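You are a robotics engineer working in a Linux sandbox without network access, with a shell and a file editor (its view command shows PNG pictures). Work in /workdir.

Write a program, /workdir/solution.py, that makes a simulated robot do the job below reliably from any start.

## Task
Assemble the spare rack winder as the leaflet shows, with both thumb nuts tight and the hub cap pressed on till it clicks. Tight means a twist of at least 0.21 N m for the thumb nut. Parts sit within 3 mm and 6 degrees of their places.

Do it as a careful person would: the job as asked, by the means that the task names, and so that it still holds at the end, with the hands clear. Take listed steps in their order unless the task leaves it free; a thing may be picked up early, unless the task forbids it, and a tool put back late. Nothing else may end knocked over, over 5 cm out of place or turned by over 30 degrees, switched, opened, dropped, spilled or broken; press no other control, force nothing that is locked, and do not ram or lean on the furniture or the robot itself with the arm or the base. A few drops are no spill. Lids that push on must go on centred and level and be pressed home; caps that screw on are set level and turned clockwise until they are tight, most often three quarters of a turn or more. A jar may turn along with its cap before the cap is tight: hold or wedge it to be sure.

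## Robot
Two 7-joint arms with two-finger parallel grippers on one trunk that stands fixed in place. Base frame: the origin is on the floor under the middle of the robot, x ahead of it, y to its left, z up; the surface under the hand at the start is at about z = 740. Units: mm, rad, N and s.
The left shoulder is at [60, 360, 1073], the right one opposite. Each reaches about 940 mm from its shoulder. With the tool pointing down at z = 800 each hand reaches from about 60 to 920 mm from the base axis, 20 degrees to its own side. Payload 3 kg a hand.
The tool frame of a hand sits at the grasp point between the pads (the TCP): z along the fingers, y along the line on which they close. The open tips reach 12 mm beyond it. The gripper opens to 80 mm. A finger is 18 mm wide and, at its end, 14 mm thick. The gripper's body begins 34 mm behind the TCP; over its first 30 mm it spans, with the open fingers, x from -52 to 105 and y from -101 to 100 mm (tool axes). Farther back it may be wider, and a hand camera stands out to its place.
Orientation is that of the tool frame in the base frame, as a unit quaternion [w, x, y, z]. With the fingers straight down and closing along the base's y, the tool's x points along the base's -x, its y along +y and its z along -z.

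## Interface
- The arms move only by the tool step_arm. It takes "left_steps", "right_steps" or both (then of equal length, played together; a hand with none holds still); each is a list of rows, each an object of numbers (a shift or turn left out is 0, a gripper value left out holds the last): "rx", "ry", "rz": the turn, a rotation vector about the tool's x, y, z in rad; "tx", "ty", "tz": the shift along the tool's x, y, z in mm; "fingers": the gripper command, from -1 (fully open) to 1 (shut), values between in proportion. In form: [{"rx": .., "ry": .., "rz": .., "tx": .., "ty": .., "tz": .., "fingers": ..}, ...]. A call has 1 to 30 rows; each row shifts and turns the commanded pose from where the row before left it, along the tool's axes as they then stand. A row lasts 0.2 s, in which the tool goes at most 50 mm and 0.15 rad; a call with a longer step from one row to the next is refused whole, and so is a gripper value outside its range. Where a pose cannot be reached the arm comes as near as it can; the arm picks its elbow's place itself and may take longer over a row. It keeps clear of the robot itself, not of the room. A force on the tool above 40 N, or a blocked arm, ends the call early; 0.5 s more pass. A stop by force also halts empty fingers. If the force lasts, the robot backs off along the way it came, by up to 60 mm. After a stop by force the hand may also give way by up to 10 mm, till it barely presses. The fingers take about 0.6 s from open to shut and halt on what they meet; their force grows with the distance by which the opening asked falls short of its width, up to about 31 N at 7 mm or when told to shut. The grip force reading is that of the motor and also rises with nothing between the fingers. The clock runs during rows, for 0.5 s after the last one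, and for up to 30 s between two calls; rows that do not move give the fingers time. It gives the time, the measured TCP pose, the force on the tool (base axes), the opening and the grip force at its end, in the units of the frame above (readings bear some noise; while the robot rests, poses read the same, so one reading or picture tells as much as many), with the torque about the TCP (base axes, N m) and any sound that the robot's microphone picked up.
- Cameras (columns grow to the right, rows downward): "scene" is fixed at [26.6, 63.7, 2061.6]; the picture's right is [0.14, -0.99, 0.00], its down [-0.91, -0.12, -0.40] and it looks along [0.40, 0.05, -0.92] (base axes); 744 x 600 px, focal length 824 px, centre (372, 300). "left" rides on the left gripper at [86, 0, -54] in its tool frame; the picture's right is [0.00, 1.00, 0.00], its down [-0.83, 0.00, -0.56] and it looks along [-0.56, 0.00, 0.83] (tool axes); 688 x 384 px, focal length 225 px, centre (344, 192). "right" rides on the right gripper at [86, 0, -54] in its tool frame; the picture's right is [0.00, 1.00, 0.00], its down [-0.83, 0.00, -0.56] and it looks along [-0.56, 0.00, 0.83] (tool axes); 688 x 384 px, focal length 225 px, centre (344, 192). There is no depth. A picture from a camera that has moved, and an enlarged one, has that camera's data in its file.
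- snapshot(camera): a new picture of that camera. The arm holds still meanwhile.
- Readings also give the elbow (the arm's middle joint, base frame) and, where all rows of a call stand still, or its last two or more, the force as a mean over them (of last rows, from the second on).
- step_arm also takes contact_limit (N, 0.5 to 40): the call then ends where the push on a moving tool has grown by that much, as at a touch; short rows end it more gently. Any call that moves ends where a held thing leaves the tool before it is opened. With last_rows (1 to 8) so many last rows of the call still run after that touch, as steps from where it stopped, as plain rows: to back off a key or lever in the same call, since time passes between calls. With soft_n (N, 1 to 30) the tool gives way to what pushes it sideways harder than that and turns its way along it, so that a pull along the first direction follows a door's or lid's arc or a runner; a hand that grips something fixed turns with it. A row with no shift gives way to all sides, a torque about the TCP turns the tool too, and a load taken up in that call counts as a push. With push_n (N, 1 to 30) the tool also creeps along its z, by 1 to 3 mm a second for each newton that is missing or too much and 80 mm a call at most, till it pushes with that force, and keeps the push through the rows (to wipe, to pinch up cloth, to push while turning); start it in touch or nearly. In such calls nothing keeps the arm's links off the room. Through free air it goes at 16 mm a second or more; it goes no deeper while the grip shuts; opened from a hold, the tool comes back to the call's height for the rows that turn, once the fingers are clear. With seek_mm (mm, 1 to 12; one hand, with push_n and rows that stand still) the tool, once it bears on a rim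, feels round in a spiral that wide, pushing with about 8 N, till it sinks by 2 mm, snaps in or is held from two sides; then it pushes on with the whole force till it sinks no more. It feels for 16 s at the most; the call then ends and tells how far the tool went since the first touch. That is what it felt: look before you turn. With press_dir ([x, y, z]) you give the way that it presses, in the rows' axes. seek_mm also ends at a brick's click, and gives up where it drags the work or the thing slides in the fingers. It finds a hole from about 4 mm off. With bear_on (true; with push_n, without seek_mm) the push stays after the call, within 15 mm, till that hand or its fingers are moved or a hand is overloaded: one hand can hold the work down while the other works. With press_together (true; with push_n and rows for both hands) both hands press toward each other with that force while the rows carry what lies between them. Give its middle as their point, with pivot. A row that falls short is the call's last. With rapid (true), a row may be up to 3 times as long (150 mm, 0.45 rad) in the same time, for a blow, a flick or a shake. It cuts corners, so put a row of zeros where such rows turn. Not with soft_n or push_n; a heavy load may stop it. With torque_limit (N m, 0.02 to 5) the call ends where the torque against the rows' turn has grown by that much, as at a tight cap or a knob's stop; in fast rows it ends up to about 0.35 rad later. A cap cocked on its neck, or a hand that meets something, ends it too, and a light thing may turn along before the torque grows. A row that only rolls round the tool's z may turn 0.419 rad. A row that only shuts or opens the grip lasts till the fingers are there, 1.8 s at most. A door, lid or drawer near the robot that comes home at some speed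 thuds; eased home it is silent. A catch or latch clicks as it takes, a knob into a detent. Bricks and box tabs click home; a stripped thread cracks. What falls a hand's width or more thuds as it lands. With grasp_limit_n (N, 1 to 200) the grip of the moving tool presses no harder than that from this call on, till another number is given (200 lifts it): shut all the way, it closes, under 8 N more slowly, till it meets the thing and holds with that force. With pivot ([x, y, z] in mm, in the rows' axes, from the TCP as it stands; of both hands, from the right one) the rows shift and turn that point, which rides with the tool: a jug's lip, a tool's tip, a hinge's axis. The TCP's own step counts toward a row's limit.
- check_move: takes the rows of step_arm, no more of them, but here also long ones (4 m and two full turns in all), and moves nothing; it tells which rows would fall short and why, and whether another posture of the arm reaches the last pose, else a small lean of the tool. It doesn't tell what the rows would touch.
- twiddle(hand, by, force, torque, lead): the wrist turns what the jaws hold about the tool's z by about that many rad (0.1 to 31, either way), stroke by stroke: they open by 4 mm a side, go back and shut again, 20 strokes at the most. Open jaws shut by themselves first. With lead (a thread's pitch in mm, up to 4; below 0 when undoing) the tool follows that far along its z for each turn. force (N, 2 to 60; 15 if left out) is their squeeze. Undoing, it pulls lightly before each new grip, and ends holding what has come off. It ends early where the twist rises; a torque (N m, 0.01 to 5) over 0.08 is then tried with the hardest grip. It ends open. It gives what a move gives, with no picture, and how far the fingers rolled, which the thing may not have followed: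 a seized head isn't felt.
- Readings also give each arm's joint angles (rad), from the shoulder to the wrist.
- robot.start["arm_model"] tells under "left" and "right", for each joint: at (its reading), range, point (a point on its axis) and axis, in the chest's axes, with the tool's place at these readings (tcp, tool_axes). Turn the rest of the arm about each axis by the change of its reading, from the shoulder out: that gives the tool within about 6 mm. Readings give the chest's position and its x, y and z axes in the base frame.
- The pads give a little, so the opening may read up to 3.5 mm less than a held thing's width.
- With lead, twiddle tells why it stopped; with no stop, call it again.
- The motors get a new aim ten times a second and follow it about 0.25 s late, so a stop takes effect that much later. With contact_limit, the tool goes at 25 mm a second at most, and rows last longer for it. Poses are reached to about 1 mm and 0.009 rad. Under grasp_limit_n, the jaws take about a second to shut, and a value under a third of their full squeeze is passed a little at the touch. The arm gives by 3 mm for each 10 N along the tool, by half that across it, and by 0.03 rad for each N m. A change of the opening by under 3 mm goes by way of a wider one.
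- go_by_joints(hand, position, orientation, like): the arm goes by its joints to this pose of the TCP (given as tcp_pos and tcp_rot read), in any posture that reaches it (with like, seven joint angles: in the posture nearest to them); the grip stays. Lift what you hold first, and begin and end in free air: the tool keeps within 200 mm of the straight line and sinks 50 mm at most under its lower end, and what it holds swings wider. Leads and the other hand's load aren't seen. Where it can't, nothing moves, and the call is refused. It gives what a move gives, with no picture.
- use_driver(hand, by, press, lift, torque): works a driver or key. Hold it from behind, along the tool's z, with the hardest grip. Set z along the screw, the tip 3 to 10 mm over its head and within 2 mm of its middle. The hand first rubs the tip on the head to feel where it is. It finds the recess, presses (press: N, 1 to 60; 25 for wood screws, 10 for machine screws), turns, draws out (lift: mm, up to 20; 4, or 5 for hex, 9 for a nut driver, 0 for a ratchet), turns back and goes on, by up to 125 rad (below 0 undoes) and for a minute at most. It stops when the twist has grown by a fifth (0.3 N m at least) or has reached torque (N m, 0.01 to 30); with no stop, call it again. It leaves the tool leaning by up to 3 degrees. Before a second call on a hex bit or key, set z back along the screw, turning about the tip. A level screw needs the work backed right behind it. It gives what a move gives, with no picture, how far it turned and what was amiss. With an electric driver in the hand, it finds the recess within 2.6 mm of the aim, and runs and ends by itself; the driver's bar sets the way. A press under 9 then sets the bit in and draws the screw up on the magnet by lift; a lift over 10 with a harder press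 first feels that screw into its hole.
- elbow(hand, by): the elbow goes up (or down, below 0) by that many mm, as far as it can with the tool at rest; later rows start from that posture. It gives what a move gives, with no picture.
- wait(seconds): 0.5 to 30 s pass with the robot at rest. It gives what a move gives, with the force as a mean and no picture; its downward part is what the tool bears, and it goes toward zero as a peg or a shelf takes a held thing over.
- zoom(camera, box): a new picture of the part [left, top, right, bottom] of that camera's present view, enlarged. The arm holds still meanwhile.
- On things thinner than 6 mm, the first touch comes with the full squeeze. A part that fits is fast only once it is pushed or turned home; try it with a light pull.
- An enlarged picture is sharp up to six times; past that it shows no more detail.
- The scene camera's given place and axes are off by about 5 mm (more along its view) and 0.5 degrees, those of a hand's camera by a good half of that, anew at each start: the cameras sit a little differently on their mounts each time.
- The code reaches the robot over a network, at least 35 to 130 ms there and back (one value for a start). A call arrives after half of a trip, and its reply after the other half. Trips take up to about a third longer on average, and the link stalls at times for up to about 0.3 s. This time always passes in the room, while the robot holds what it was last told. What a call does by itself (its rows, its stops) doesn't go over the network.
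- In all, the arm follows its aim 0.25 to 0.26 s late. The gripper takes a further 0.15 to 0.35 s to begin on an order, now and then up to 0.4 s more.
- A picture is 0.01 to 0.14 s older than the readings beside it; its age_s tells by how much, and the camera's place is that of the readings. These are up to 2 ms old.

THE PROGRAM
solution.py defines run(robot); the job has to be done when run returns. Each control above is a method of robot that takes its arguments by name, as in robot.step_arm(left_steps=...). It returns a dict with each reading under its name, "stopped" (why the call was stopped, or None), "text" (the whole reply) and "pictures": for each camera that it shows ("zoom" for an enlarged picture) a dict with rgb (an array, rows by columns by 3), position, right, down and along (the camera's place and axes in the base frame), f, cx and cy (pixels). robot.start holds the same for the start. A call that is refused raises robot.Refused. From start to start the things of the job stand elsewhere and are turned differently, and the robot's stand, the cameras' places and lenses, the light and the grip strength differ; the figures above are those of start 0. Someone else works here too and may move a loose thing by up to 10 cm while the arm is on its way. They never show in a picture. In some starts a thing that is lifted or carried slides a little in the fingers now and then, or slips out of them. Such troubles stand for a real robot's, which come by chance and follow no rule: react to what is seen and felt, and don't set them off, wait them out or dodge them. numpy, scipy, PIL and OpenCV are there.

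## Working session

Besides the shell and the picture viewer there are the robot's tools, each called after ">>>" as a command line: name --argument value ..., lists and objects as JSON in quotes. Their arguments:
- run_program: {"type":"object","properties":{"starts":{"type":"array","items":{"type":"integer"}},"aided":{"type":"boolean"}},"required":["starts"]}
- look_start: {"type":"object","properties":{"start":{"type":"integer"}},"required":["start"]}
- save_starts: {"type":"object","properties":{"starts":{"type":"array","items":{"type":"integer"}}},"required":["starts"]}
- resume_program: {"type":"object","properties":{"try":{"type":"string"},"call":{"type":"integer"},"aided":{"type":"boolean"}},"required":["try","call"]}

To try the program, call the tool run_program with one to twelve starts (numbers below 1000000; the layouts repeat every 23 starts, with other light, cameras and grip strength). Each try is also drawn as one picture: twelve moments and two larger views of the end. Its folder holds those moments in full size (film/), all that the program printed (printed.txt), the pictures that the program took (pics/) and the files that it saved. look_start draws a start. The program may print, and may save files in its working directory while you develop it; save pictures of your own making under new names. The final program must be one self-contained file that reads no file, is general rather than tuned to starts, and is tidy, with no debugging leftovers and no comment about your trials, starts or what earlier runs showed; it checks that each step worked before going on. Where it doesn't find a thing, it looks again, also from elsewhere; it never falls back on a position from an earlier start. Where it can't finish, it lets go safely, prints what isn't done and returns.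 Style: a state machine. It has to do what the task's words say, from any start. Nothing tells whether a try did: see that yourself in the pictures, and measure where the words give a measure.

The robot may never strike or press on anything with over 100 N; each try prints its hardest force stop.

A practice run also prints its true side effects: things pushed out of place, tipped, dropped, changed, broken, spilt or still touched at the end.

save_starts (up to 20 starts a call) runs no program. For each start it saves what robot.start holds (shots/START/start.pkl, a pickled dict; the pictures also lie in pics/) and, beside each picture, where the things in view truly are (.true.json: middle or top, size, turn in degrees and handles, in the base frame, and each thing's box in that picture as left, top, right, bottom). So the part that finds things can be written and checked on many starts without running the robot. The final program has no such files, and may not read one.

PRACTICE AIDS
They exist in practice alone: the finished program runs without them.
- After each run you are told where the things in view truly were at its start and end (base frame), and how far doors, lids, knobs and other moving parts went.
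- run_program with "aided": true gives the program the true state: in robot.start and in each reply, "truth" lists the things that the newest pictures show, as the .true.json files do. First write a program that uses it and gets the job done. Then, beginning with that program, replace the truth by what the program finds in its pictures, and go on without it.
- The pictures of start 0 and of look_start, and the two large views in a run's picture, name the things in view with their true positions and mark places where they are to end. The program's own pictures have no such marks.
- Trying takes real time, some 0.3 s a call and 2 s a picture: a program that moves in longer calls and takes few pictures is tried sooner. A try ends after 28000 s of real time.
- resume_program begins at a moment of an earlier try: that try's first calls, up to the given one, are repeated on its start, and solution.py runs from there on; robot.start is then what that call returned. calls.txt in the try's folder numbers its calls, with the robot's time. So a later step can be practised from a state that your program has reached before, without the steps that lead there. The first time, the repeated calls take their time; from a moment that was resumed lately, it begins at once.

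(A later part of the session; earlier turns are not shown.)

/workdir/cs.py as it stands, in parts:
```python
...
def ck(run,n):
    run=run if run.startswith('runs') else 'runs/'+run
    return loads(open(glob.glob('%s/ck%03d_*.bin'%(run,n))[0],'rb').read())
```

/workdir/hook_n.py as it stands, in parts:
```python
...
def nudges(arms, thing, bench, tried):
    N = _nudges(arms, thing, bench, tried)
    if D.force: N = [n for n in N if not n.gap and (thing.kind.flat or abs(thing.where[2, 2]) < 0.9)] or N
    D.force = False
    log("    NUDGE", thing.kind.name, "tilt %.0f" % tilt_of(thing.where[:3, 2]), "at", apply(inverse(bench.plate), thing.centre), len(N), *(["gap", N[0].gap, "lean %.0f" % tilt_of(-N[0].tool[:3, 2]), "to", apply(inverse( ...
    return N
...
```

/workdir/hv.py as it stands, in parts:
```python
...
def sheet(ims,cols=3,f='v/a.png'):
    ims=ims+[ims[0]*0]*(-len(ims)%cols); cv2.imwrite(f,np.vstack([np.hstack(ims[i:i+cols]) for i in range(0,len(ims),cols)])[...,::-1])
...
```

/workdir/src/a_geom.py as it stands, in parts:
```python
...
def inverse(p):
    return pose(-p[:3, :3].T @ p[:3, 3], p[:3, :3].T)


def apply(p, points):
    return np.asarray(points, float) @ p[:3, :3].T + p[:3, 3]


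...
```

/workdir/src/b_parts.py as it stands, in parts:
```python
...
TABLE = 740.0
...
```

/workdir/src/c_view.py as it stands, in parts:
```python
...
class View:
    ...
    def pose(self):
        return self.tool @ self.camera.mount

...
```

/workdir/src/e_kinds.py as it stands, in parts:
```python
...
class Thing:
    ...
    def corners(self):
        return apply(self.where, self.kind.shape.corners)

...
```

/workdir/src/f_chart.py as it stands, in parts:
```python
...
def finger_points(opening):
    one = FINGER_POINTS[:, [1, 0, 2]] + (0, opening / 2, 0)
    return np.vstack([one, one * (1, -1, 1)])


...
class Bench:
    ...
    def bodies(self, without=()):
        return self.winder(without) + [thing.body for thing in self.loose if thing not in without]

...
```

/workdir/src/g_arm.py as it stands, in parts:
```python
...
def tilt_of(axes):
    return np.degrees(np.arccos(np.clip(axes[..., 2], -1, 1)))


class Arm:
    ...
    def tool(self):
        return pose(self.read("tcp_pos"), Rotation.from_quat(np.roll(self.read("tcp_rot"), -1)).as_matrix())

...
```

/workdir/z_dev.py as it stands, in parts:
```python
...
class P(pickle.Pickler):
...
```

```bash
cd /workdir && cat cs.py hv.py mc3.py; cat src/f_chart.py | sed -n 40,166p
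```

```text
"""load the vision cases of a dev run"""
from dev import *
import os,re
_src=open('/workdir/z_dev.py').read()
_keep=dict(print=print)
exec(_src[:_src.index('def case(')].replace('def print(*a)','def _p(*a)').replace('class D:','class DD:'))
np.set_printoptions(precision=2,suppress=True,linewidth=200)
def fill(v,run):
    v.file=picfile(run,v.n); v.rgb=np.array(Image.open(v.file).convert('RGB')); assert tuple(v.size)==v.rgb.shape[1::-1]; return v
_PM={}
def picfile(run,n):
    run=run if run.startswith('runs') else 'runs/'+run
    if run not in _PM:
        c=[int(l.split()[0]) for l in open(run+'/calls.txt') if l.split()[-1] in('snapshot','zoom')]
        f=sorted(glob.glob(run+'/pics/*.png'),key=lambda f:int(os.path.basename(f).split('_')[0]))
        _PM[run]=dict(zip(c[::-1],f[::-1]))
    return _PM[run][n]
def cases(run,name=None,ns=None):
    run=run if run.startswith('runs') else 'runs/'+run
    for n,k,b in pickle.load(open(run+'/cases.pkl','rb')):
        if (name is None or k in name) and (ns is None or n in ns):
            d=loads(b); d['n']=n; d['name']=k
            for v in d['views']: fill(v,run)
            yield d
def ck(run,n):
    run=run if run.startswith('runs') else 'runs/'+run
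    return loads(open(glob.glob('%s/ck%03d_*.bin'%(run,n))[0],'rb').read())
"""python hv.py run kind n1 n2 ... : draws the cases"""
from cs import *
def tile(v,items,size=(460,380)):
    im=draw(v,items); s=min(size[0]/im.shape[1],size[1]/im.shape[0]); im=cv2.resize(im,None,fx=s,fy=s,interpolation=cv2.INTER_AREA)
    out=np.zeros((size[1],size[0],3),np.uint8); out[:im.shape[0],:im.shape[1]]=im[:size[1],:size[0]]; cv2.putText(out,'p%d'%v.n,(5,18),0,0.6,(255,255,0),2); return out
def sheet(ims,cols=3,f='v/a.png'):
    ims=ims+[ims[0]*0]*(-len(ims)%cols); cv2.imwrite(f,np.vstack([np.hstack(ims[i:i+cols]) for i in range(0,len(ims),cols)])[...,::-1])
if __name__=='__main__':
    ims=[]; seen=set()
    for d in list(cases(sys.argv[1],sys.argv[2].split(','),[int(a) for a in sys.argv[3:]]))[::-1]:
        r=d['result']; it=[(PLATE,r[0])] if d['name']=='plate' else [t.body for t in r] if d['name']=='survey' else [(r.kind.shape,r.where)]
        for v in d['views'][::-1]:
            if v.n not in seen: seen.add(v.n); ims.append(tile(v,it))
    sheet(ims[::-1],4 if len(ims)>6 else 3)
from mc2 import *
def solve(job):
    b=job.bench; tried=[]; txt=''
    for i in range(5):
        th=job.thing; opt=[]
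        if i:
            if not is_under(th,b.winder()[1:]): opt=grasps(job.arms,th,b.chart(),b.chart([th]))
            if opt: return txt+' GRASP'
            if sliding_grasps(job.arms,th,b.ground,b.bodies([th]),[]): return txt+' SLIDE'
        t=time.time(); N=nudges(job.arms,th,b,tried)
        if not N: return txt+' NONE'
        n=N[0]; tried.append(unit(n.move)); th.where=pose(n.move)@th.where
        p=apply(inverse(b.plate),th.centre)
        if abs(p[0])>105 or abs(p[1])>50: th.where=raised(th.where,b.floor[cells(th.centre)]-th.corners[:,2].min())
        txt+=' | %d opts g%d tilt%.0f -> %d,%d %.0fs'%(len(N),n.gap,tilt_of(-n.tool[:3,2]),p[0],p[1],time.time()-t)
    return txt+' LOOP'
if __name__=='__main__':
  for i,(r,n,w) in enumerate(stuck()):
    if i%2!=int(sys.argv[1]): continue
    job,_=ck(r,n); put(job,w); b,th=job.bench,job.thing
    print(i,r[-3:],th.kind.name,apply(inverse(b.plate),th.centre)[:2].round(),'t%.0f'%tilt_of(w[:3,2]),solve(job),flush=True)


def stamp(heights, solid, where):
    """Raises the map to the upper surface of a solid."""
    rows, columns = cells(apply(where, solid.corners))
    patch = np.s_[rows.min():rows.max() + 1, columns.min():columns.max() + 1]
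    normals = solid.planes[:, :3] @ where[:3, :3].T
    slope = np.where(np.abs(normals[:, 2]) < 1e-6, 1e-6, normals[:, 2])
    outside = cell_middles(*np.mgrid[patch]) @ normals[:, :2].T + solid.planes[:, 3] - normals @ where[:3, 3]
    levels = -outside / slope
    top, bottom = levels[..., slope > 0].min(-1), levels[..., slope < 0].max(-1)
    heights[patch] = np.where(top >= bottom, np.maximum(heights[patch], top), heights[patch])


class Chart:
    """The height of everything on the bench. From a pose that clears it, the way straight up is free."""

    def __init__(self, ground, bodies):
        self.heights = ground.copy()
        for shape, where in bodies:
            for solid in shape.solids:
                stamp(self.heights, solid, where)
        self.grown = {margin: cv2.dilate(self.heights, disc(margin)) for margin in (0, 2, 5, 14)}

    def depths(self, points, margin):
        """How far each point lies under the surface."""
        return self.grown[margin][cells(points)] - points[..., 2]

    def overlap(self, points, margin):
        return self.depths(points, margin).max(-1)

    def under_fingers(self, tools, fingers, margins):
        return self.overlap(carried(tools, fingers), margins[0]) + margins[1]

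    def under_hand(self, arm, tools, margins):
        hand = np.concatenate([carried(tools, HAND_POINTS), arm.wrist(tools)[..., None, :] + WRIST_POINTS], -2)
        return self.overlap(hand, margins[2]) + margins[3]

    def lift(self, arm, tools, fingers, margins):
        """How far each tool pose must rise to keep the margins; `fingers` are points of the tool frame."""
        return np.maximum(self.under_fingers(tools, fingers, margins), self.under_hand(arm, tools, margins))

    def crowding(self, arm, tools, fingers):
        """A cost for tool poses that leave less room than is easy."""
        return np.clip(self.lift(arm, tools, fingers, EASY), 0, 15)

    def hides(self, point, radius, eyes):
        """For each eye, by how much things outside the radius stand above its line of sight to the point."""
        lines = point + np.linspace(0.05, 0.7, 50)[:, None] * (eyes - point)[:, None]
        beyond = np.linalg.norm((lines - point)[..., :2], axis=-1) > radius
        return np.maximum((self.grown[2][cells(lines)] - lines[..., 2]) * beyond, 0).max(1)


class Cavern(Chart):
    """A chart that also knows the room under overhanging solids, from where the way up is not free."""

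    def __init__(self, ground, bodies):
        super().__init__(ground, bodies)
        floor, undersides = ground.copy(), np.full(MAP_SIZE, -2 * TABLE, np.float32)
        for shape, where in bodies:
            for solid in shape.solids:
                if apply(where, solid.corners)[:, 2].min() < TABLE + 25:
                    stamp(floor, solid, where)
                else:
                    stamp(undersides, solid, np.diag([1, 1, -1, 1]) @ where)
        self.floors = {margin: cv2.dilate(floor, disc(margin)) for margin in self.grown}
        self.ceiling = -cv2.dilate(undersides, disc(4)) - 3

    def depths(self, points, margin):
        at, z = cells(points), points[..., 2]
        return np.where(z < self.ceiling[at], self.floors[margin][at], self.grown[margin][at]) - z


class Bench:
    """What is known of the bench: unnamed things as heights, the loose parts, and the winder so far."""

    def __init__(self):
        self.ground = np.full(MAP_SIZE, TABLE + 110, np.float32)
        self.floor = self.bare = self.plate = None
        self.loose = []
        self.mounted = {}  # step: the part's pose on the wall plate

    def winder(self, without=()):
        parts = [(step.kind.plain, self.plate @ where) for step, where in self.mounted.items() if step not in without]
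        return [] if self.plate is None else [(PLATE, self.plate)] + parts

    def bodies(self, without=()):
        return self.winder(without) + [thing.body for thing in self.loose if thing not in without]

    def screens(self, thing):
        """The bodies that may hide a loose thing: all others but the flat of the wall plate."""
        return [(post, self.plate) for post in POST_SHAPES] + self.bodies(without=[thing])[1:]

    def chart(self, without=(), more=()):
        """The chart without some things or steps, and with more bodies."""
        return Chart(self.ground, self.bodies(without) + list(more))

    def neighbours(self, point, radius):
        """The loose things near a point, nearest first."""
        distances = {thing: np.linalg.norm((thing.centre - point)[:2]) for thing in self.loose}
        return sorted((thing for thing in self.loose if distances[thing] < radius), key=distances.get)

    def adopt(self, scan):
        """Takes the scan's heights, but for where the known bodies account for them."""
        self.ground, self.floor, self.bare = scan.heights.copy(), scan.floor, scan.bare
        for shape, where in self.bodies():
            self.clear(shape, where, 25 if shape is PLATE else 10)

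    def clear(self, shape, where, margin):
        patch = footprint(shape, where, margin)
        self.ground[patch] = self.floor[patch]

    def free_spots(self, arms, chart):
        """Places that both arms reach, with level bench all round and far from its edge, best first."""
        top = ndimage.binary_fill_holes(self.bare)
        level = cv2.morphologyEx(self.floor, cv2.MORPH_GRADIENT, disc(2)) == 0
        free = top & level & (chart.heights <= self.floor + 1)
        rows, columns = (index[::10, ::10].ravel() for index in np.indices(MAP_SIZE))
        room, inland = (CELL * ndimage.distance_transform_edt(np.pad(mask, 1))[rows + 1, columns + 1]
                        for mask in (free, top))
        spots = np.column_stack([cell_middles(rows, columns), self.floor[rows, columns]])
        hands = np.array([hand_down(spot + 20 * EZ) for spot in spots])
        stretch = np.max([arm.stretch(hands) for arm in arms], 0)
        cost = 0.05 * stretch + np.maximum(stretch - 620, 0)
        cost += 3 * np.maximum(75 - room, 0) + np.maximum(150 - inland, 0)
        cost[room < 35] = np.inf
        return [spots[k] for k in np.argsort(cost)[:12:4] if cost[k] < np.inf]
```

```bash
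cd /workdir && grep -n "MAKE_ROOM" runs/030_start301/log.txt | head -14; grep -n "def finger_points" -A14 src/*.py; grep -n "^TIGHT\|^EASY\|^HAND_POINTS\|^WRIST_POINTS" -A3 src/*.py; cat dev.py | head -30; sed -n 1,60p mc2.py; grep -n "def drag" -A16 src/g_arm.py; grep -n "def go" -A22 src/g_arm.py
```

```text
58:26 MAKE_ROOM [pawl on the pin] call 128 t=261 real 327
66:29 MAKE_ROOM [pawl on the pin] call 137 t=309 real 425
74:32 MAKE_ROOM [pawl on the pin] call 144 t=345 real 482
138:55 MAKE_ROOM [pawl on the pin] call 249 t=574 real 830
153:61 MAKE_ROOM [pawl on the pin] call 290 t=679 real 998
168:67 MAKE_ROOM [pawl on the pin] call 334 t=784 real 1142
183:73 MAKE_ROOM [pawl on the pin] call 377 t=896 real 1342
198:79 MAKE_ROOM [pawl on the pin] call 421 t=1011 real 1523
213:85 MAKE_ROOM [pawl on the pin] call 466 t=1115 real 1664
228:91 MAKE_ROOM [pawl on the pin] call 511 t=1224 real 1798
243:97 MAKE_ROOM [pawl on the pin] call 555 t=1330 real 1918
258:103 MAKE_ROOM [pawl on the pin] call 597 t=1432 real 2049
src/f_chart.py:26:def finger_points(opening):
src/f_chart.py-27-    one = FINGER_POINTS[:, [1, 0, 2]] + (0, opening / 2, 0)
src/f_chart.py-28-    return np.vstack([one, one * (1, -1, 1)])
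src/f_chart.py-29-
src/f_chart.py-30-
src/f_chart.py-31-def carried(tools, points):
src/f_chart.py-32-    """Where points of the tool frame are for each of some tool poses."""
src/f_chart.py-33-    return points @ tools[..., :3, :3].swapaxes(-1, -2) + tools[..., None, :3, 3]
src/f_chart.py-34-
src/f_chart.py-35-
src/f_chart.py-36-def raised(tools, heights):
src/f_chart.py-37-    out = np.array(tools)
src/f_chart.py-38-    out[..., 2, 3] += heights
src/f_chart.py-39-    return out
src/f_chart.py-40-
src/f_chart.py:15:HAND_POINTS = np.vstack(
src/f_chart.py-16-    [slab([(19, -34), (25, -42), (31, -55), (31, -100), (-31, -100), (-31, -55), (-25, -42), (-19, -34)], 101, 10.2),
src/f_chart.py-17-     slab([(-52, -36), (-28, -36), (-28, -80), (-52, -80)], 14, 10),
src/f_chart.py-18-     slab([(88, -43), (105, -68), (85, -82), (35, -112), (28, -100), (68, -56)], 15, 10)]
--
src/f_chart.py:20:WRIST_POINTS = 62 * unit(lattice((-2, -1, 0, 1, 2), (-2, -1, 0, 1, 2), [-1]))
src/f_chart.py-21-
src/f_chart.py-22-# Margins in mm: beside and under the fingers, then beside and under the rest of the hand.
src/f_chart.py:23:TIGHT, EASY, WIDE = (2, 1.5, 5, 4), (5, 2, 14, 10), (14, 15, 14, 15)
src/f_chart.py-24-
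src/f_chart.py-25-
src/f_chart.py-26-def finger_points(opening):
import glob,pickle,sys,time
for f in sorted(glob.glob('/workdir/src/[a-y]_*.py')): exec(compile(open(f).read(),f,'exec'))
from mont import mont
from PIL import Image
import ds
np.set_printoptions(precision=2,suppress=True,linewidth=200)
def draw(view,items,up=1,color=(0,255,0)):
    im=cv2.resize(np.clip(255*(view.rgb/255.)**0.75,0,255).astype(np.uint8),None,fx=up,fy=up,interpolation=cv2.INTER_CUBIC)
    for shape,where in items:
        _,uv,n,w=trace(shape,where,view)
        for p in uv*up-0.5: cv2.circle(im,(int(round(p[0]*16)),int(round(p[1]*16))),12,color,-1,cv2.LINE_AA,4)
    return im
def pk(name,cams,run='006_start0'):
    d=pickle.load(open(f'/workdir/runs/{run}/my_{name}.pkl','rb'))
    return d
def geofit(build,params,free,poses,views,reaches,cams=(),posefree=None,verbose=True):
    """views: list of (pose index, View). Joint fit of shape params, poses and camera errors."""
    params=dict(params); poses=list(poses)
    for reach in reaches:
        sh=build(**params); d=[]
        for k in free:
            s2=build(**{**params,k:params[k]+0.003})
            d.append((s2.points-sh.points)/0.003 if s2.points.shape==sh.points.shape else np.zeros_like(sh.points))
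        n=len(free)+6*len(poses)+6*len(cams); H=np.eye(n)*0.05; g=np.zeros(n); res=[]
        for i,v in views:
            W=poses[i]; pts,push,mis,w=edge_equations(sh,W,v,reach)
            idx,_=sh.visible(apply(inverse(W),v.eye)); idx=idx[v.shows(apply(W,sh.points[idx]))]
            J=np.zeros((len(pts),n))
            for k in range(len(free)): J[:,k]=((d[k][idx]@W[:3,:3].T)*push).sum(1)
            o=len(free)+6*i; J[:,o:o+6]=np.hstack([push,np.cross(pts-W[:3,3],push)/30])*(1 if posefree is None else np.array(posefree))
from mc import *
def stuck():
    job,_=ck('028_start311',27); b=job.bench
    # like start 313: tip toward the robot, boss top toward the axle
    w=b.plate@shift(-46,9,15)@turn(EZ,-90-20)@turn(EX,-90)@turn(EZ,8)
    yield '028_start311',27,w
    for f in sorted(glob.glob('mc_*.pkl')):
        for r,n,w,v in pickle.load(open(f,'rb')):
            if v=='NONE': yield r,n,w
if __name__=='__main__':
  for r,n,w in stuck():
    job,_=ck(r,n); put(job,w); b,th=job.bench,job.thing
    hands = np.array([swing(EZ, turn(EZ, side)[:3, :3] @ turn(EY, lean)[:3, 2]) @ hand_down((0, 0, 0), yaw) for lean in (0, 16, 28, 40, 50) for side in range(0, 360, 30 if lean else 360) for yaw in range(0, 360, 30)])
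    hands=hands[np.abs(hands[:,2,1])<0.45]
    P=apply(w,th.kind.plain.sample)[::8]; P=P[P[:,2]>P[:,2].min()+3]; fingers=finger_points(0); res=[]
    for C in (Chart,Cavern):
      cav=C(b.ground,b.bodies([th])); cnt=0; L=set()
      for arm in job.arms:
        H=hands[arm.strain(pose(th.centre)@hands)<np.inf]
        for tip in lattice((-9,9),(-14,14),[12]):
            for p in P:
                T=H.copy(); T[:,:3,3]=p-H[:,:3,:3]@tip
                T=T[cav.under_fingers(T,fingers,TIGHT)<0]
                if len(T): ok=cav.under_hand(arm,T,TIGHT)<0; cnt+=ok.sum(); L|=set(tilt_of(-T[ok,:3,2]).round().astype(int).tolist())
      res.append((int(cnt),sorted(L)))
    print(r[-3:],th.kind.name,apply(inverse(b.plate),th.centre).round(),'tilt %.0f'%tilt_of(w[:3,2]),res,flush=True)
210:    def drag(self, way):
211-        self.bear_down([PAUSE] * 3 + rows_through([self.tool, pose(way) @ self.tool], 4))
212-
213-    def park(self, chart):
214-        if self.is_off(self.rest):
215-            self.travel(self.rest, chart, FULLY_OPEN)
216-
217-    def is_wound(self):
218-        """Whether the arm has drifted into a posture with its first joint turned far aside."""
219-        return abs(self.read("joint angles")[0]) > 1.8
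220-
221-    def unwind(self):
222-        """Returns by the joints to the posture that the arm began with: at rest, or with a load over the bench."""
223-        goal = hand_down((470, 200 * self.side, 1020)) if len(self.load) else self.rest
224-        self.rise(980 - self.tool[2, 3])
225-        quaternion = np.roll(Rotation.from_matrix(goal[:3, :3]).as_quat(), 1)
226-        self.link.call("go_by_joints", hand=self.name, position=goal[:3, 3].tolist(),
158:    def go(self, goal, stride=20, **options):
159-        return self.play(rows_through([self.tool, goal], stride) + [PAUSE], **options)
160-
161-    def rise(self, height):
162-        if height > 1:
163-            self.go(raised(self.tool, height), stride=15)
164-
165-    def lower(self, depth, limit):
166-        """Goes straight down, and tells whether a touch of that many newtons stopped it."""
167-        return depth > 0.5 and self.go(raised(self.tool, -depth), stride=5, contact_limit=limit)
168-
169-    def travel(self, goal, chart, opening=None):
170-        """Goes up, across and down to a pose, setting the fingers on the way if an opening is given."""
171-        start = self.tool
172-        way = self.route(start, goal, chart, self.opening if opening is None else opening)
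173-        rows = rows_through([start, way[0]], 25) + [PAUSE] if way[0][2, 3] > start[2, 3] + 1 else []
174-        across = rows_through(way, 48, 0.145)
175-        if opening is not None:
176-            across[0].update(fingers_row(opening))
177-        down = [PAUSE] + rows_through([way[-1], goal], 25) if way[-1][2, 3] > goal[2, 3] + 1 else []
178-        self.play(rows + across + down + [PAUSE] * 2)
179-        if self.is_off(goal):
180-            self.go(goal)
```

```bash
cd /workdir && cat src/e_kinds.py | sed -n 1,276p
```

```text
# --------------------------------------------------------------------------
# Recognition
# --------------------------------------------------------------------------

def resting(tilts, sides=(0,), step=30):
    """Rotations of a part that leans by the tilts toward some sides of its own, at all headings."""
    return [turn(EZ, yaw) @ turn(EY, tilt) @ turn(EZ, -side)
            for tilt in tilts for side in sides for yaw in np.arange(0, 360, step)]


class Kind:
    """A sort of part: its shape and colours, and groups of ways it may lie, likeliest first.

    A toothed part also has a plain shape, for pictures too coarse to show its teeth.
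    It is sought within a span (mm) of where its colours show, and a likeness above `sure` ends the search.
    Stood on the bare bench, a part may stoop by some degrees toward its own x.
    """

    def __init__(self, name, shape, colours, rests=None, reversible=False, teeth=0, plain=None, span=10, stoop=0,
                 sure=0.85):
        self.name, self.shape, self.colours, self.sure = name, shape, colours, sure
        _, width, height = np.ptp(shape.corners, axis=0)
        self.round, self.long, self.reversible = rests is None, span > 20, reversible
        self.flat = height < 0.6 * width
        self.teeth, self.plain, self.span, self.stoop = teeth, plain or shape, span, stoop
        overturned = [] if reversible else resting((120, 150)) + [turn(EY, 180)]
        self.rests = rests or [[np.eye(4)], resting((25, 55, 90)) + overturned]


METAL = (GREY, DARK)
K_PLATE = Kind("wall plate", PLATE, (STEEL, DARK), [resting([0], step=6)], span=30)
K_COVER = Kind("cover plate", COVER, METAL, [resting([0], step=6)], span=30)
K_CRANK = Kind("crank handle", CRANK, METAL, [resting([90], (90, -90), 10), resting([0, 16], step=10)],
               span=50, stoop=16, sure=0.75)
K_LARGE = Kind("large gear", LARGE_GEAR, (GOLD,), teeth=44,
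               plain=Shape([rod(34.3, 0, 8), rod(12, 8, 18)], bore(4.3, 18)))
K_DRUM = Kind("wire drum", DRUM, METAL, reversible=True)
K_RATCHET = Kind("ratchet wheel", RATCHET, METAL, teeth=12,
                 plain=Shape([rod(14.7, 0, 10), rod(7.9, 10, 26)], bore(4.4, 26)))
K_SLEEVE = Kind("spacer sleeve", SLEEVE, METAL, reversible=True)
K_SMALL = Kind("small gear", SMALL_GEAR, (GOLD,), reversible=True, teeth=14,
               plain=Shape([rod(12.2, 0, 20)], bore(4.4, 20)))
K_NUT = Kind("thumb nut", NUT, (GOLD,), sure=1.1)
K_PAWL = Kind("pawl", PAWL, (RED,),
              [resting([0], step=20), resting([90], (80, -80, 180), 20) + resting([180, 150], step=20)])
K_CAP = Kind("hub cap", CAP, (BLUE, OTHER))
SEARCH_ORDER = [K_PLATE, K_COVER, K_LARGE, K_DRUM, K_PAWL, K_CAP, K_NUT, K_SMALL, K_RATCHET, K_SLEEVE, K_CRANK]


def colour_match(kind, where, views):
    """The share of the kind's colours inside its silhouette, less that in a band round it."""
    counts = np.zeros((2, 2))
    for view in views:
        label, mask = view.materials(), view.silhouette([(kind.plain, where)])
        x, y, w, h = cv2.boundingRect(mask)
        band = int(np.clip(4 * view.scale(where[:3, 3]), 4, 24))
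        crop = np.s_[max(y - band, 0):y + h + band, max(x - band, 0):x + w + band]
        label, mask = label[crop], mask[crop]
        near, far = (cv2.dilate(mask, np.ones((2 * r + 1,) * 2)) for r in (band // 3, band))
        for row, part in zip(counts, (mask > 0, far > near)):
            row += np.isin(label[part], kind.colours).sum(), (label[part] != UNSEEN).sum()
    inside, around = counts[:, 0] / (counts[:, 1] + 20)
    return inside - around


class Thing:
    """A part at a pose. Its likeness is about 0.4 by chance and above 1 for a clear sighting."""

    def __init__(self, kind, where, likeness=0.0, examined=False):
        self.kind, self.where, self.likeness, self.examined = kind, where, likeness, examined

    @property
    def centre(self):
        return apply(self.where, self.kind.shape.centre)

    @property
    def corners(self):
        return apply(self.where, self.kind.shape.corners)

    @property
    def body(self):
        return self.kind.plain, self.where

    def matches(self, other):
        """Whether two sightings of a kind are of much the same pose."""
        turned = angle_between(self.where[:3, 2], other.where[:3, 2])
        if self.kind.reversible:
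            turned = min(turned, 180 - turned)
        if not self.kind.round:
            turned = turn_between(self.where, other.where)
        return turned < 4 and np.linalg.norm(self.centre - other.centre) < 1.5

    def lies_in(self, mask):
        """Whether most of the thing's solids have their middles on a map's marked cells."""
        middles = [solid.corners.mean(0) for solid in self.kind.plain.solids]
        return mask[cells(apply(self.where, middles))].mean() > 0.5


def judge(kind, where, views):
    return Thing(kind, where, agreement(kind.plain, where, views) + 0.5 * colour_match(kind, where, views))


def likeliest(things):
    return max(things, key=lambda thing: thing.likeness)


def search(shape, rotations, spot, views, span, count):
    """The few poses of a shape near a spot on the bench that best match the edges there."""
    step = 2.5 if span < 20 else 5
    across = np.arange(-span, span + 1, step)
    shifts = lattice(across, across, np.arange(TABLE, BOARD_TOP + 10, 1.8 * step) - spot[2])
    found = []
    for rotation in rotations:
        centre, lowest = apply(rotation, shape.centre), apply(rotation, shape.corners)[:, 2].min()
        start = shift(*(spot[:2] - centre[:2]), spot[2] - lowest) @ rotation
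        found.append(best_shift(shape, start, views, shifts, 0.55 * step))
    return best_of(found, count)


def spots(kind, scan, taken):
    """Places where the kind's colours gather, densest first, and last those of anything else."""
    share = np.maximum(scan.share(kind.colours) ** 2, 0.25 * ~scan.bare) * ~taken * np.where(scan.fringe, 0.6, 1)
    size = np.ptp(kind.shape.corners, axis=0)
    blur = (0.2 * size[0] if size[0] > 150 else 0.3 * size[1]) / CELL
    density = cv2.GaussianBlur(share, (0, 0), blur)
    rows, columns = np.nonzero((density == ndimage.maximum_filter(density, int(3 * blur) | 1)) & (density > 0.15))
    found = []
    for k in np.argsort(-density[rows, columns]):
        spot = np.append(cell_middles(rows[k], columns[k]), scan.floor[rows[k], columns[k]])
        if all(np.linalg.norm(spot - other) > 1.3 * kind.span for other in found):
            found.append(spot)
    return found[:16]


def nearest_views(views, point, count):
    seeing = [view for view in views if view.shows(point + lattice((-12, 12), (-12, 12), [10]), 6).sum() >= 3]
    return sorted(seeing, key=lambda view: np.linalg.norm(view.eye - point))[:count]


def best_fit(kind, starts, views):
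    return likeliest(judge(kind, fit(kind.plain, start, views, (5, 4, 3, 2, 2, 1.5)), views) for start in starts)


def sightings(kind, rotations, scan, taken):
    """The best match of the kind at each of its spots. A long part is sought coarsely first."""
    for spot in spots(kind, scan, taken):
        views = nearest_views(scan.views, spot, 4)
        if len(views) >= 2:
            starts = search(kind.plain, rotations, spot, views[:3], kind.span, 2 if kind.round else 4)
            thing = best_fit(kind, starts, views)
            if kind.long and 0.42 < thing.likeness < kind.sure:
                spot = np.append(thing.centre[:2], spot[2])
                thing = best_fit(kind, [thing.where] + search(kind.plain, rotations, spot, views[:3], 12.5, 4), views)
            yield thing


def recognise(wanted, scan, taken, known):
    """Finds the wanted kinds (a list with repeats) outside the taken cells, first where they were known to lie."""
    wanted, found, doubtful = list(wanted), [], []

    def consider(thing, least):
        nonlocal taken
        if thing.likeness < least:
            doubtful.append(thing)
        elif thing.kind in wanted and not thing.lies_in(taken):
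            wanted.remove(thing.kind)
            found.append(thing)
            taken = taken | footprint(*thing.body, 5)

    for thing in known:
        views = nearest_views(scan.views, thing.centre - 5 * EZ, 4)
        if len(views) >= 2:
            seen = best_fit(thing.kind, [thing.where], views)
            if thing.examined and np.linalg.norm(seen.centre - thing.centre) < 3:
                consider(Thing(thing.kind, thing.where, seen.likeness, examined=True), 0.65)
            else:
                consider(seen, thing.kind.sure)
    for group in (0, 1):
        for kind in [kind for kind in SEARCH_ORDER if kind in wanted]:
            for thing in sightings(kind, kind.rests[group], scan, taken) if group < len(kind.rests) else ():
                consider(thing, kind.sure)
                if kind not in wanted:
                    break
    for thing in sorted(doubtful, key=lambda thing: -thing.likeness):
        consider(thing, 0.6)
    return found


def sharpen(kind, where, views, **limits):
    """Fits a nearly right pose closely, with the teeth in step where there are any."""
    if kind.teeth:
        spun = [where @ turn(EZ, a) for a in np.linspace(0, 360 / kind.teeth, 8, endpoint=False)]
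        if not limits:
            shifts = lattice(np.linspace(-1.5, 1.5, 5), np.linspace(-1.5, 1.5, 5), (-1.5, 0, 1.5))
            spun += best_of([best_shift(kind.shape, start, views, shifts, 0.5) for start in spun], 3)
        where = max(spun, key=lambda start: agreement(kind.shape, start, views, 2))
    return fit(kind.shape, where, views, (1.2, 1, 0.7, 0.5, 0.4), **limits)


def appraise(kind, where, views):
    """The thing with its likeness by the exact shape, for enlarged views."""
    return Thing(kind, where, agreement(kind.shape, where, views, 1.5) + 0.5 * colour_match(kind, where, views))


def evidence(kind, where, views):
    """Likeness with a bonus for a pose that accounts for more edges."""
    length = sum(trace(kind.shape, where, view)[3].sum() for view in views)
    return appraise(kind, where, views).likeness + 0.3 * np.log(length + 1)


def refine(kind, starts, views):
    """The best close fit from the starts, tried again from round it lest it has caught on a shadow."""
    def best(poses):
        return max((sharpen(kind, where, views) for where in poses), key=lambda where: evidence(kind, where, views))

    where = best(starts)
    nudges = np.vstack([np.eye(6)[2:5], -np.eye(6)[2:5]]) * [0, 0, 3.5, 0.09, 0.09, 0]
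    pivot = apply(where, kind.shape.centre)
    where = best([where] + [fit(kind.plain, moved(where, nudge, pivot), views, (2, 2, 1.5)) for nudge in nudges])
    return appraise(kind, where, views)


def swung(kind, where, views):
    """The best poses of a long part with one end left in place: the other may rest on something higher."""
    points, scored = kind.plain.sample, []
    for end in (points[points[:, 0] < points[:, 0].min() + 20], points[points[:, 0] > points[:, 0].max() - 20]):
        for axis, angle in itertools.product((EY, EZ), range(-60, 61, 5)):
            start = where @ about(end.mean(0), turn(axis, angle))
            scored.append(best_shift(kind.plain, start, views, lattice(*[(-2.5, 0, 2.5)] * 3), 1.5))
    return [fit(kind.plain, start, views, (4, 3, 3, 2, 2, 1.2)) for start in best_of(scored, 4)]


def slid(kind, where, views):
    """The best poses of a long part moved along itself, either way round: its long edges match anywhere."""
    starts = [where @ shift(x) @ about(kind.shape.centre, turn(EZ, a)) for x in range(-60, 61, 3) for a in (0, 180)]
    scored = [best_shift(kind.shape, start, views, lattice(*[(-1.5, 0, 1.5)] * 3), 1) for start in starts]
    return [fit(kind.plain, start, views, (3, 2, 2, 1.2)) for start in best_of(scored, 4)]


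# For parts whose outline is much the same either way round: the marks on one face, and the moves to the other ways.
MARKS = {K_COVER: (Shape([], ARROWS), [about(COVER.centre, turn(axis, 180)) for axis in (EX, EZ)]),
         K_CAP: (Shape([], bore(4.4, 16)[:1]), [about(6.4 * EZ, turn(EX, 180))])}


def by_its_marks(thing, views):
    """The thing with its marks on the face where they show, or else on the face that is out of sight."""
    marks, moves = MARKS[thing.kind]

    def shown(where):
        facing = [view for view in views if abs(unit(view.eye - thing.centre) @ where[:3, 2]) > 0.25]
        seeing = [view for view in facing if len(trace(marks, where, view)[0]) > 0.3 * len(marks.points)]
        return max((agreement(marks, where, [view], 1.5) for view in seeing), default=0.35)

    return appraise(thing.kind, max([thing.where] + [thing.where @ move for move in moves], key=shown), views)


def examine(kind, guess, floor, views):
    """The likeliest pose of the kind where close views show something like the guess."""
    spot = np.append(guess.centre[:2], floor)
    starts = [guess.where] if guess.kind is kind else []
    for rotations in kind.rests:
        starts += search(kind.plain, rotations, spot, views, 7.5, 5)
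        if kind.teeth or kind.long:
            starts += search(kind.shape, rotations, spot, views, 25 if kind.long else 7.5, 3)
    things = [judge(kind, fit(kind.plain, where, views, (4, 3, 3, 2, 2, 1.2)), views) for where in starts]
    unlike = []
    for thing in sorted(things, key=lambda thing: -thing.likeness):
        if not any(thing.matches(other) for other in unlike):
            unlike.append(thing)
    starts = [thing.where for thing in unlike[:8 if kind.teeth or kind.long else 5]]
    if kind is K_COVER:
        starts += slid(kind, starts[0], views)
    if kind.long and unlike[0].likeness < 0.9:
        starts += swung(kind, starts[0], views)
    thing = refine(kind, starts, views)
    return by_its_marks(thing, views) if kind in MARKS else thing
```

```bash
cd /workdir && export OMP_NUM_THREADS=1 && sed -n 1,25p src/f_chart.py; cat mc.py | head -50; sed -n 136,153p runs/030_start301/log.txt | cut -c1-170; cat > nv.py <<'EOF'
"""draws the best nudge of checkpoints from above, in the plate's frame"""
from cs import *
from hv import sheet
def top(b,th,n,txt=''):
    im=np.full((380,460,3),255,np.uint8); Pi=inverse(b.plate); c=apply(Pi,th.centre)[:2]
    def px(P): P=apply(Pi,P)[:,:2]-c; return np.round(np.c_[230+3*P[:,0],190-3*P[:,1]]).astype(np.int32)
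    for sh,w in b.bodies([th]):
        for s in sh.solids: cv2.polylines(im,[cv2.convexHull(px(apply(w,s.corners)))],True,(90,90,90),1)
    for s in th.kind.plain.solids: cv2.fillConvexPoly(im,cv2.convexHull(px(apply(th.where,s.corners))),(255,0,0))
    if n is not None:
        topz=th.corners[:,2].max()
        for T,col in ((n.tool,(0,0,255)),(pose(n.way)@n.tool,(0,160,0))):
            F=apply(T,finger_points(0)); cv2.polylines(im,[cv2.convexHull(px(F[F[:,2]<topz+12]))],True,col,1)
            if (F[:,2]<topz).any(): cv2.polylines(im,[cv2.convexHull(px(F[F[:,2]<topz]))],True,col,3)
        txt+=' c%.0f low%.1f top%.1f yz%.2f t%.0f'%(n.cost,F[:,2].min()-TABLE,topz-TABLE,n.tool[2,1],tilt_of(-n.tool[:3,2]))
    cv2.putText(im,txt,(3,15),0,0.5,(0,0,0),1); return im
if __name__=='__main__':
    ims=[]
    for a in sys.argv[1:]:
        r,n=a.split(':'); job,_=ck('030_start'+r,int(n)-1); N=nudges(job.arms,job.thing,job.bench,job.pushed); ims.append(top(job.bench,job.thing,N[0] if N else None,a))
    sheet(ims,3)
EOF
grep -n "MAKE_ROOM" runs/030_start299/log.txt | cut -d' ' -f1 | cut -d: -f2| tr '\n' ' '; echo; grep -n "MAKE_ROOM" runs/030_start308/log.txt | cut -d' ' -f1 | cut -d: -f2| tr '\n' ' '
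```

```text
# --------------------------------------------------------------------------
# What is in the hand's way
# --------------------------------------------------------------------------

def slab(outline, half_width, spacing):
    """Points round an outline in x and z that is drawn out to both sides along y."""
    outline = np.array(outline, float)
    rim = [point for a, b in zip(outline, np.roll(outline, -1, 0))
           for point in np.linspace(a, b, int(np.ceil(np.linalg.norm(b - a) / spacing)), endpoint=False)]
    across = np.linspace(-half_width, half_width, int(np.ceil(2 * half_width / spacing)) + 1)
    return np.array([(x, y, z) for x, z in rim for y in across])


FINGER_POINTS = slab([(0, 12), (14, 12), (15, -10), (27, -27), (27, -34), (12, -34), (8, -12), (0, -10)], 9, 5)
HAND_POINTS = np.vstack(
    [slab([(19, -34), (25, -42), (31, -55), (31, -100), (-31, -100), (-31, -55), (-25, -42), (-19, -34)], 101, 10.2),
     slab([(-52, -36), (-28, -36), (-28, -80), (-52, -80)], 14, 10),
     slab([(88, -43), (105, -68), (85, -82), (35, -112), (28, -100), (68, -56)], 15, 10)]
    + [at_height(circle(52, count=18), z) for z in range(-100, -271, -17)])
WRIST_POINTS = 62 * unit(lattice((-2, -1, 0, 1, 2), (-2, -1, 0, 1, 2), [-1]))

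# Margins in mm: beside and under the fingers, then beside and under the rest of the hand.
TIGHT, EASY, WIDE = (2, 1.5, 5, 4), (5, 2, 14, 10), (14, 15, 14, 15)


"""python mc.py run N ck...: fallen parts on the winder; how often is there no option"""
from p4 import *
def rests(kind,rng):
    if kind is K_PAWL: R=[np.eye(4),turn(EX,90)@turn(EZ,-8),turn(EX,-90)@turn(EZ,8),turn(EX,90)@turn(EZ,-8),turn(EX,-90)@turn(EZ,8)]
    elif kind is K_CRANK: R=[turn(EX,90),turn(EX,-90)]
    elif kind is K_RATCHET: R=[np.eye(4),turn(EY,114)]
    elif kind is K_NUT: R=[np.eye(4),turn(EY,180),turn(EY,46),turn(EY,90)]
    elif kind.flat: R=[np.eye(4)]
    else: R=[np.eye(4),turn(EY,90),turn(EY,90)]
    return turn(EZ,rng.uniform(0,360))@R[rng.integers(len(R))]
def inside(p,bodies):
    for s,w in bodies:
        q=apply(inverse(w),p)
        if any(((q@so.planes[:,:3].T+so.planes[:,3]).max(1)<-0.3).any() for so in s.solids): return True
    return False
def fallen(job,rng):
    b=job.bench; kind=job.thing.kind; W=b.winder()
    while True:
        w=shift(rng.uniform(-105,105),rng.uniform(-65,65))@rests(kind,rng); c=apply(w,kind.shape.centre)
        z=8 if abs(c[1])<50 else 0
        w=b.plate@raised(w,z-apply(w,kind.shape.corners)[:,2].min())
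        if not inside(apply(w,kind.plain.points),W) and not inside(np.vstack([apply(x,s.points) for s,x in W]),[(kind.plain,w)]): return w
def put(job,w):
    b=job.bench; b.loose.remove(job.thing); job.thing=Thing(job.thing.kind,w); b.loose=[t for t in b.loose if np.linalg.norm((t.centre-job.thing.centre)[:2])>45]+[job.thing]
def verdict(job):
    b,th=job.bench,job.thing; opt=[]
    if not is_under(th,b.winder()[1:]): opt=grasps(job.arms,th,b.chart(),b.chart([th]))
    if opt: return 'grasp'
    if sliding_grasps(job.arms,th,b.ground,b.bodies([th]),[]): return 'slide'
    return 'nudge' if nudges(job.arms,th,b,[]) else 'NONE'
if __name__=='__main__':
  out=[]
  for n in sys.argv[3:]:
    job,_=ck(sys.argv[1],int(n)); rng=np.random.default_rng(int(n)); res=[]; t=time.time()
    for i in range(int(sys.argv[2])):
        w=fallen(job,rng); put(job,w); v=verdict(job); res.append(v); out.append((sys.argv[1],int(n),w,v))
        if v=='NONE': print('    ',apply(inverse(job.bench.plate),job.thing.centre).round(),'tilt %.0f'%tilt_of(w[:3,2]))
    print(job.step,{v:res.count(v) for v in set(res)},'%.0fs'%(time.time()-t),flush=True)
  pickle.dump(out,open('mc_%s.pkl'%sys.argv[1],'wb'))
54 PLAN [pawl on the pin] call 249 t=574 real 828
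    LIES pawl tilt 90 at [  4.4 -22.1  13.6]
55 MAKE_ROOM [pawl on the pin] call 249 t=574 real 830
    NUDGE pawl tilt 90 at [  4.4 -22.1  13.6] 14 gap 5 lean 28 to [ 65.  -57.2  13.6]
    loose p252 [ 0.1 -0.1] L1.28
  >> The pawl is pushed to where it can be gripped.
    settle 0 [-0.2  0.5  0. ] 0.3
56 INSPECT [pawl on the pin] call 257 t=608 real 873
    examine p261 pawl [ 559.8 -109.9  765.5] t94 y90.3 off 13.7 L0.18 2.0s
  >> The pawl is not where it seemed to be.
57 SURVEY [pawl on the pin] call 261 t=614 real 883
    found 19s plate [ 713 -289] t2 1.16, gear [756 298] t18 1.12, drum [528 286] t19 1.17, drum [406 175] t0 1.21, cap [ 546 -237] t13 1.13, nut [ 824 -288] t6 1.16, nut 
58 CHOOSE [pawl on the pin] call 286 t=654 real 969
59 INSPECT [pawl on the pin] call 286 t=654 real 969
    examine p290 pawl [610.5 -35.2 754.9] t90 y-140.9 off 0.4 L1.25 2.3s
60 PLAN [pawl on the pin] call 290 t=679 real 994
    LIES pawl tilt 90 at [  4.1 -21.9  13.3]
61 MAKE_ROOM [pawl on the pin] call 290 t=679 real 998
44 47 82 85 88 91 96 99 105 124 127 130 133 139 142 145 148 151 154 157 163 166 169 172 175 178 181 184 187 190 193 196 
28 34 53 56 59 86 92 95 98 101 104 107 128 133 138 143 148 153 
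```

```bash
cd /workdir && export OMP_NUM_THREADS=1 && time python nv.py 301:26 301:55 301:97 299:47 299:82 308:28 308:53 308:56 308:86
```

```text
real	2m12.351s
user	2m1.967s
sys	0m9.843s
```

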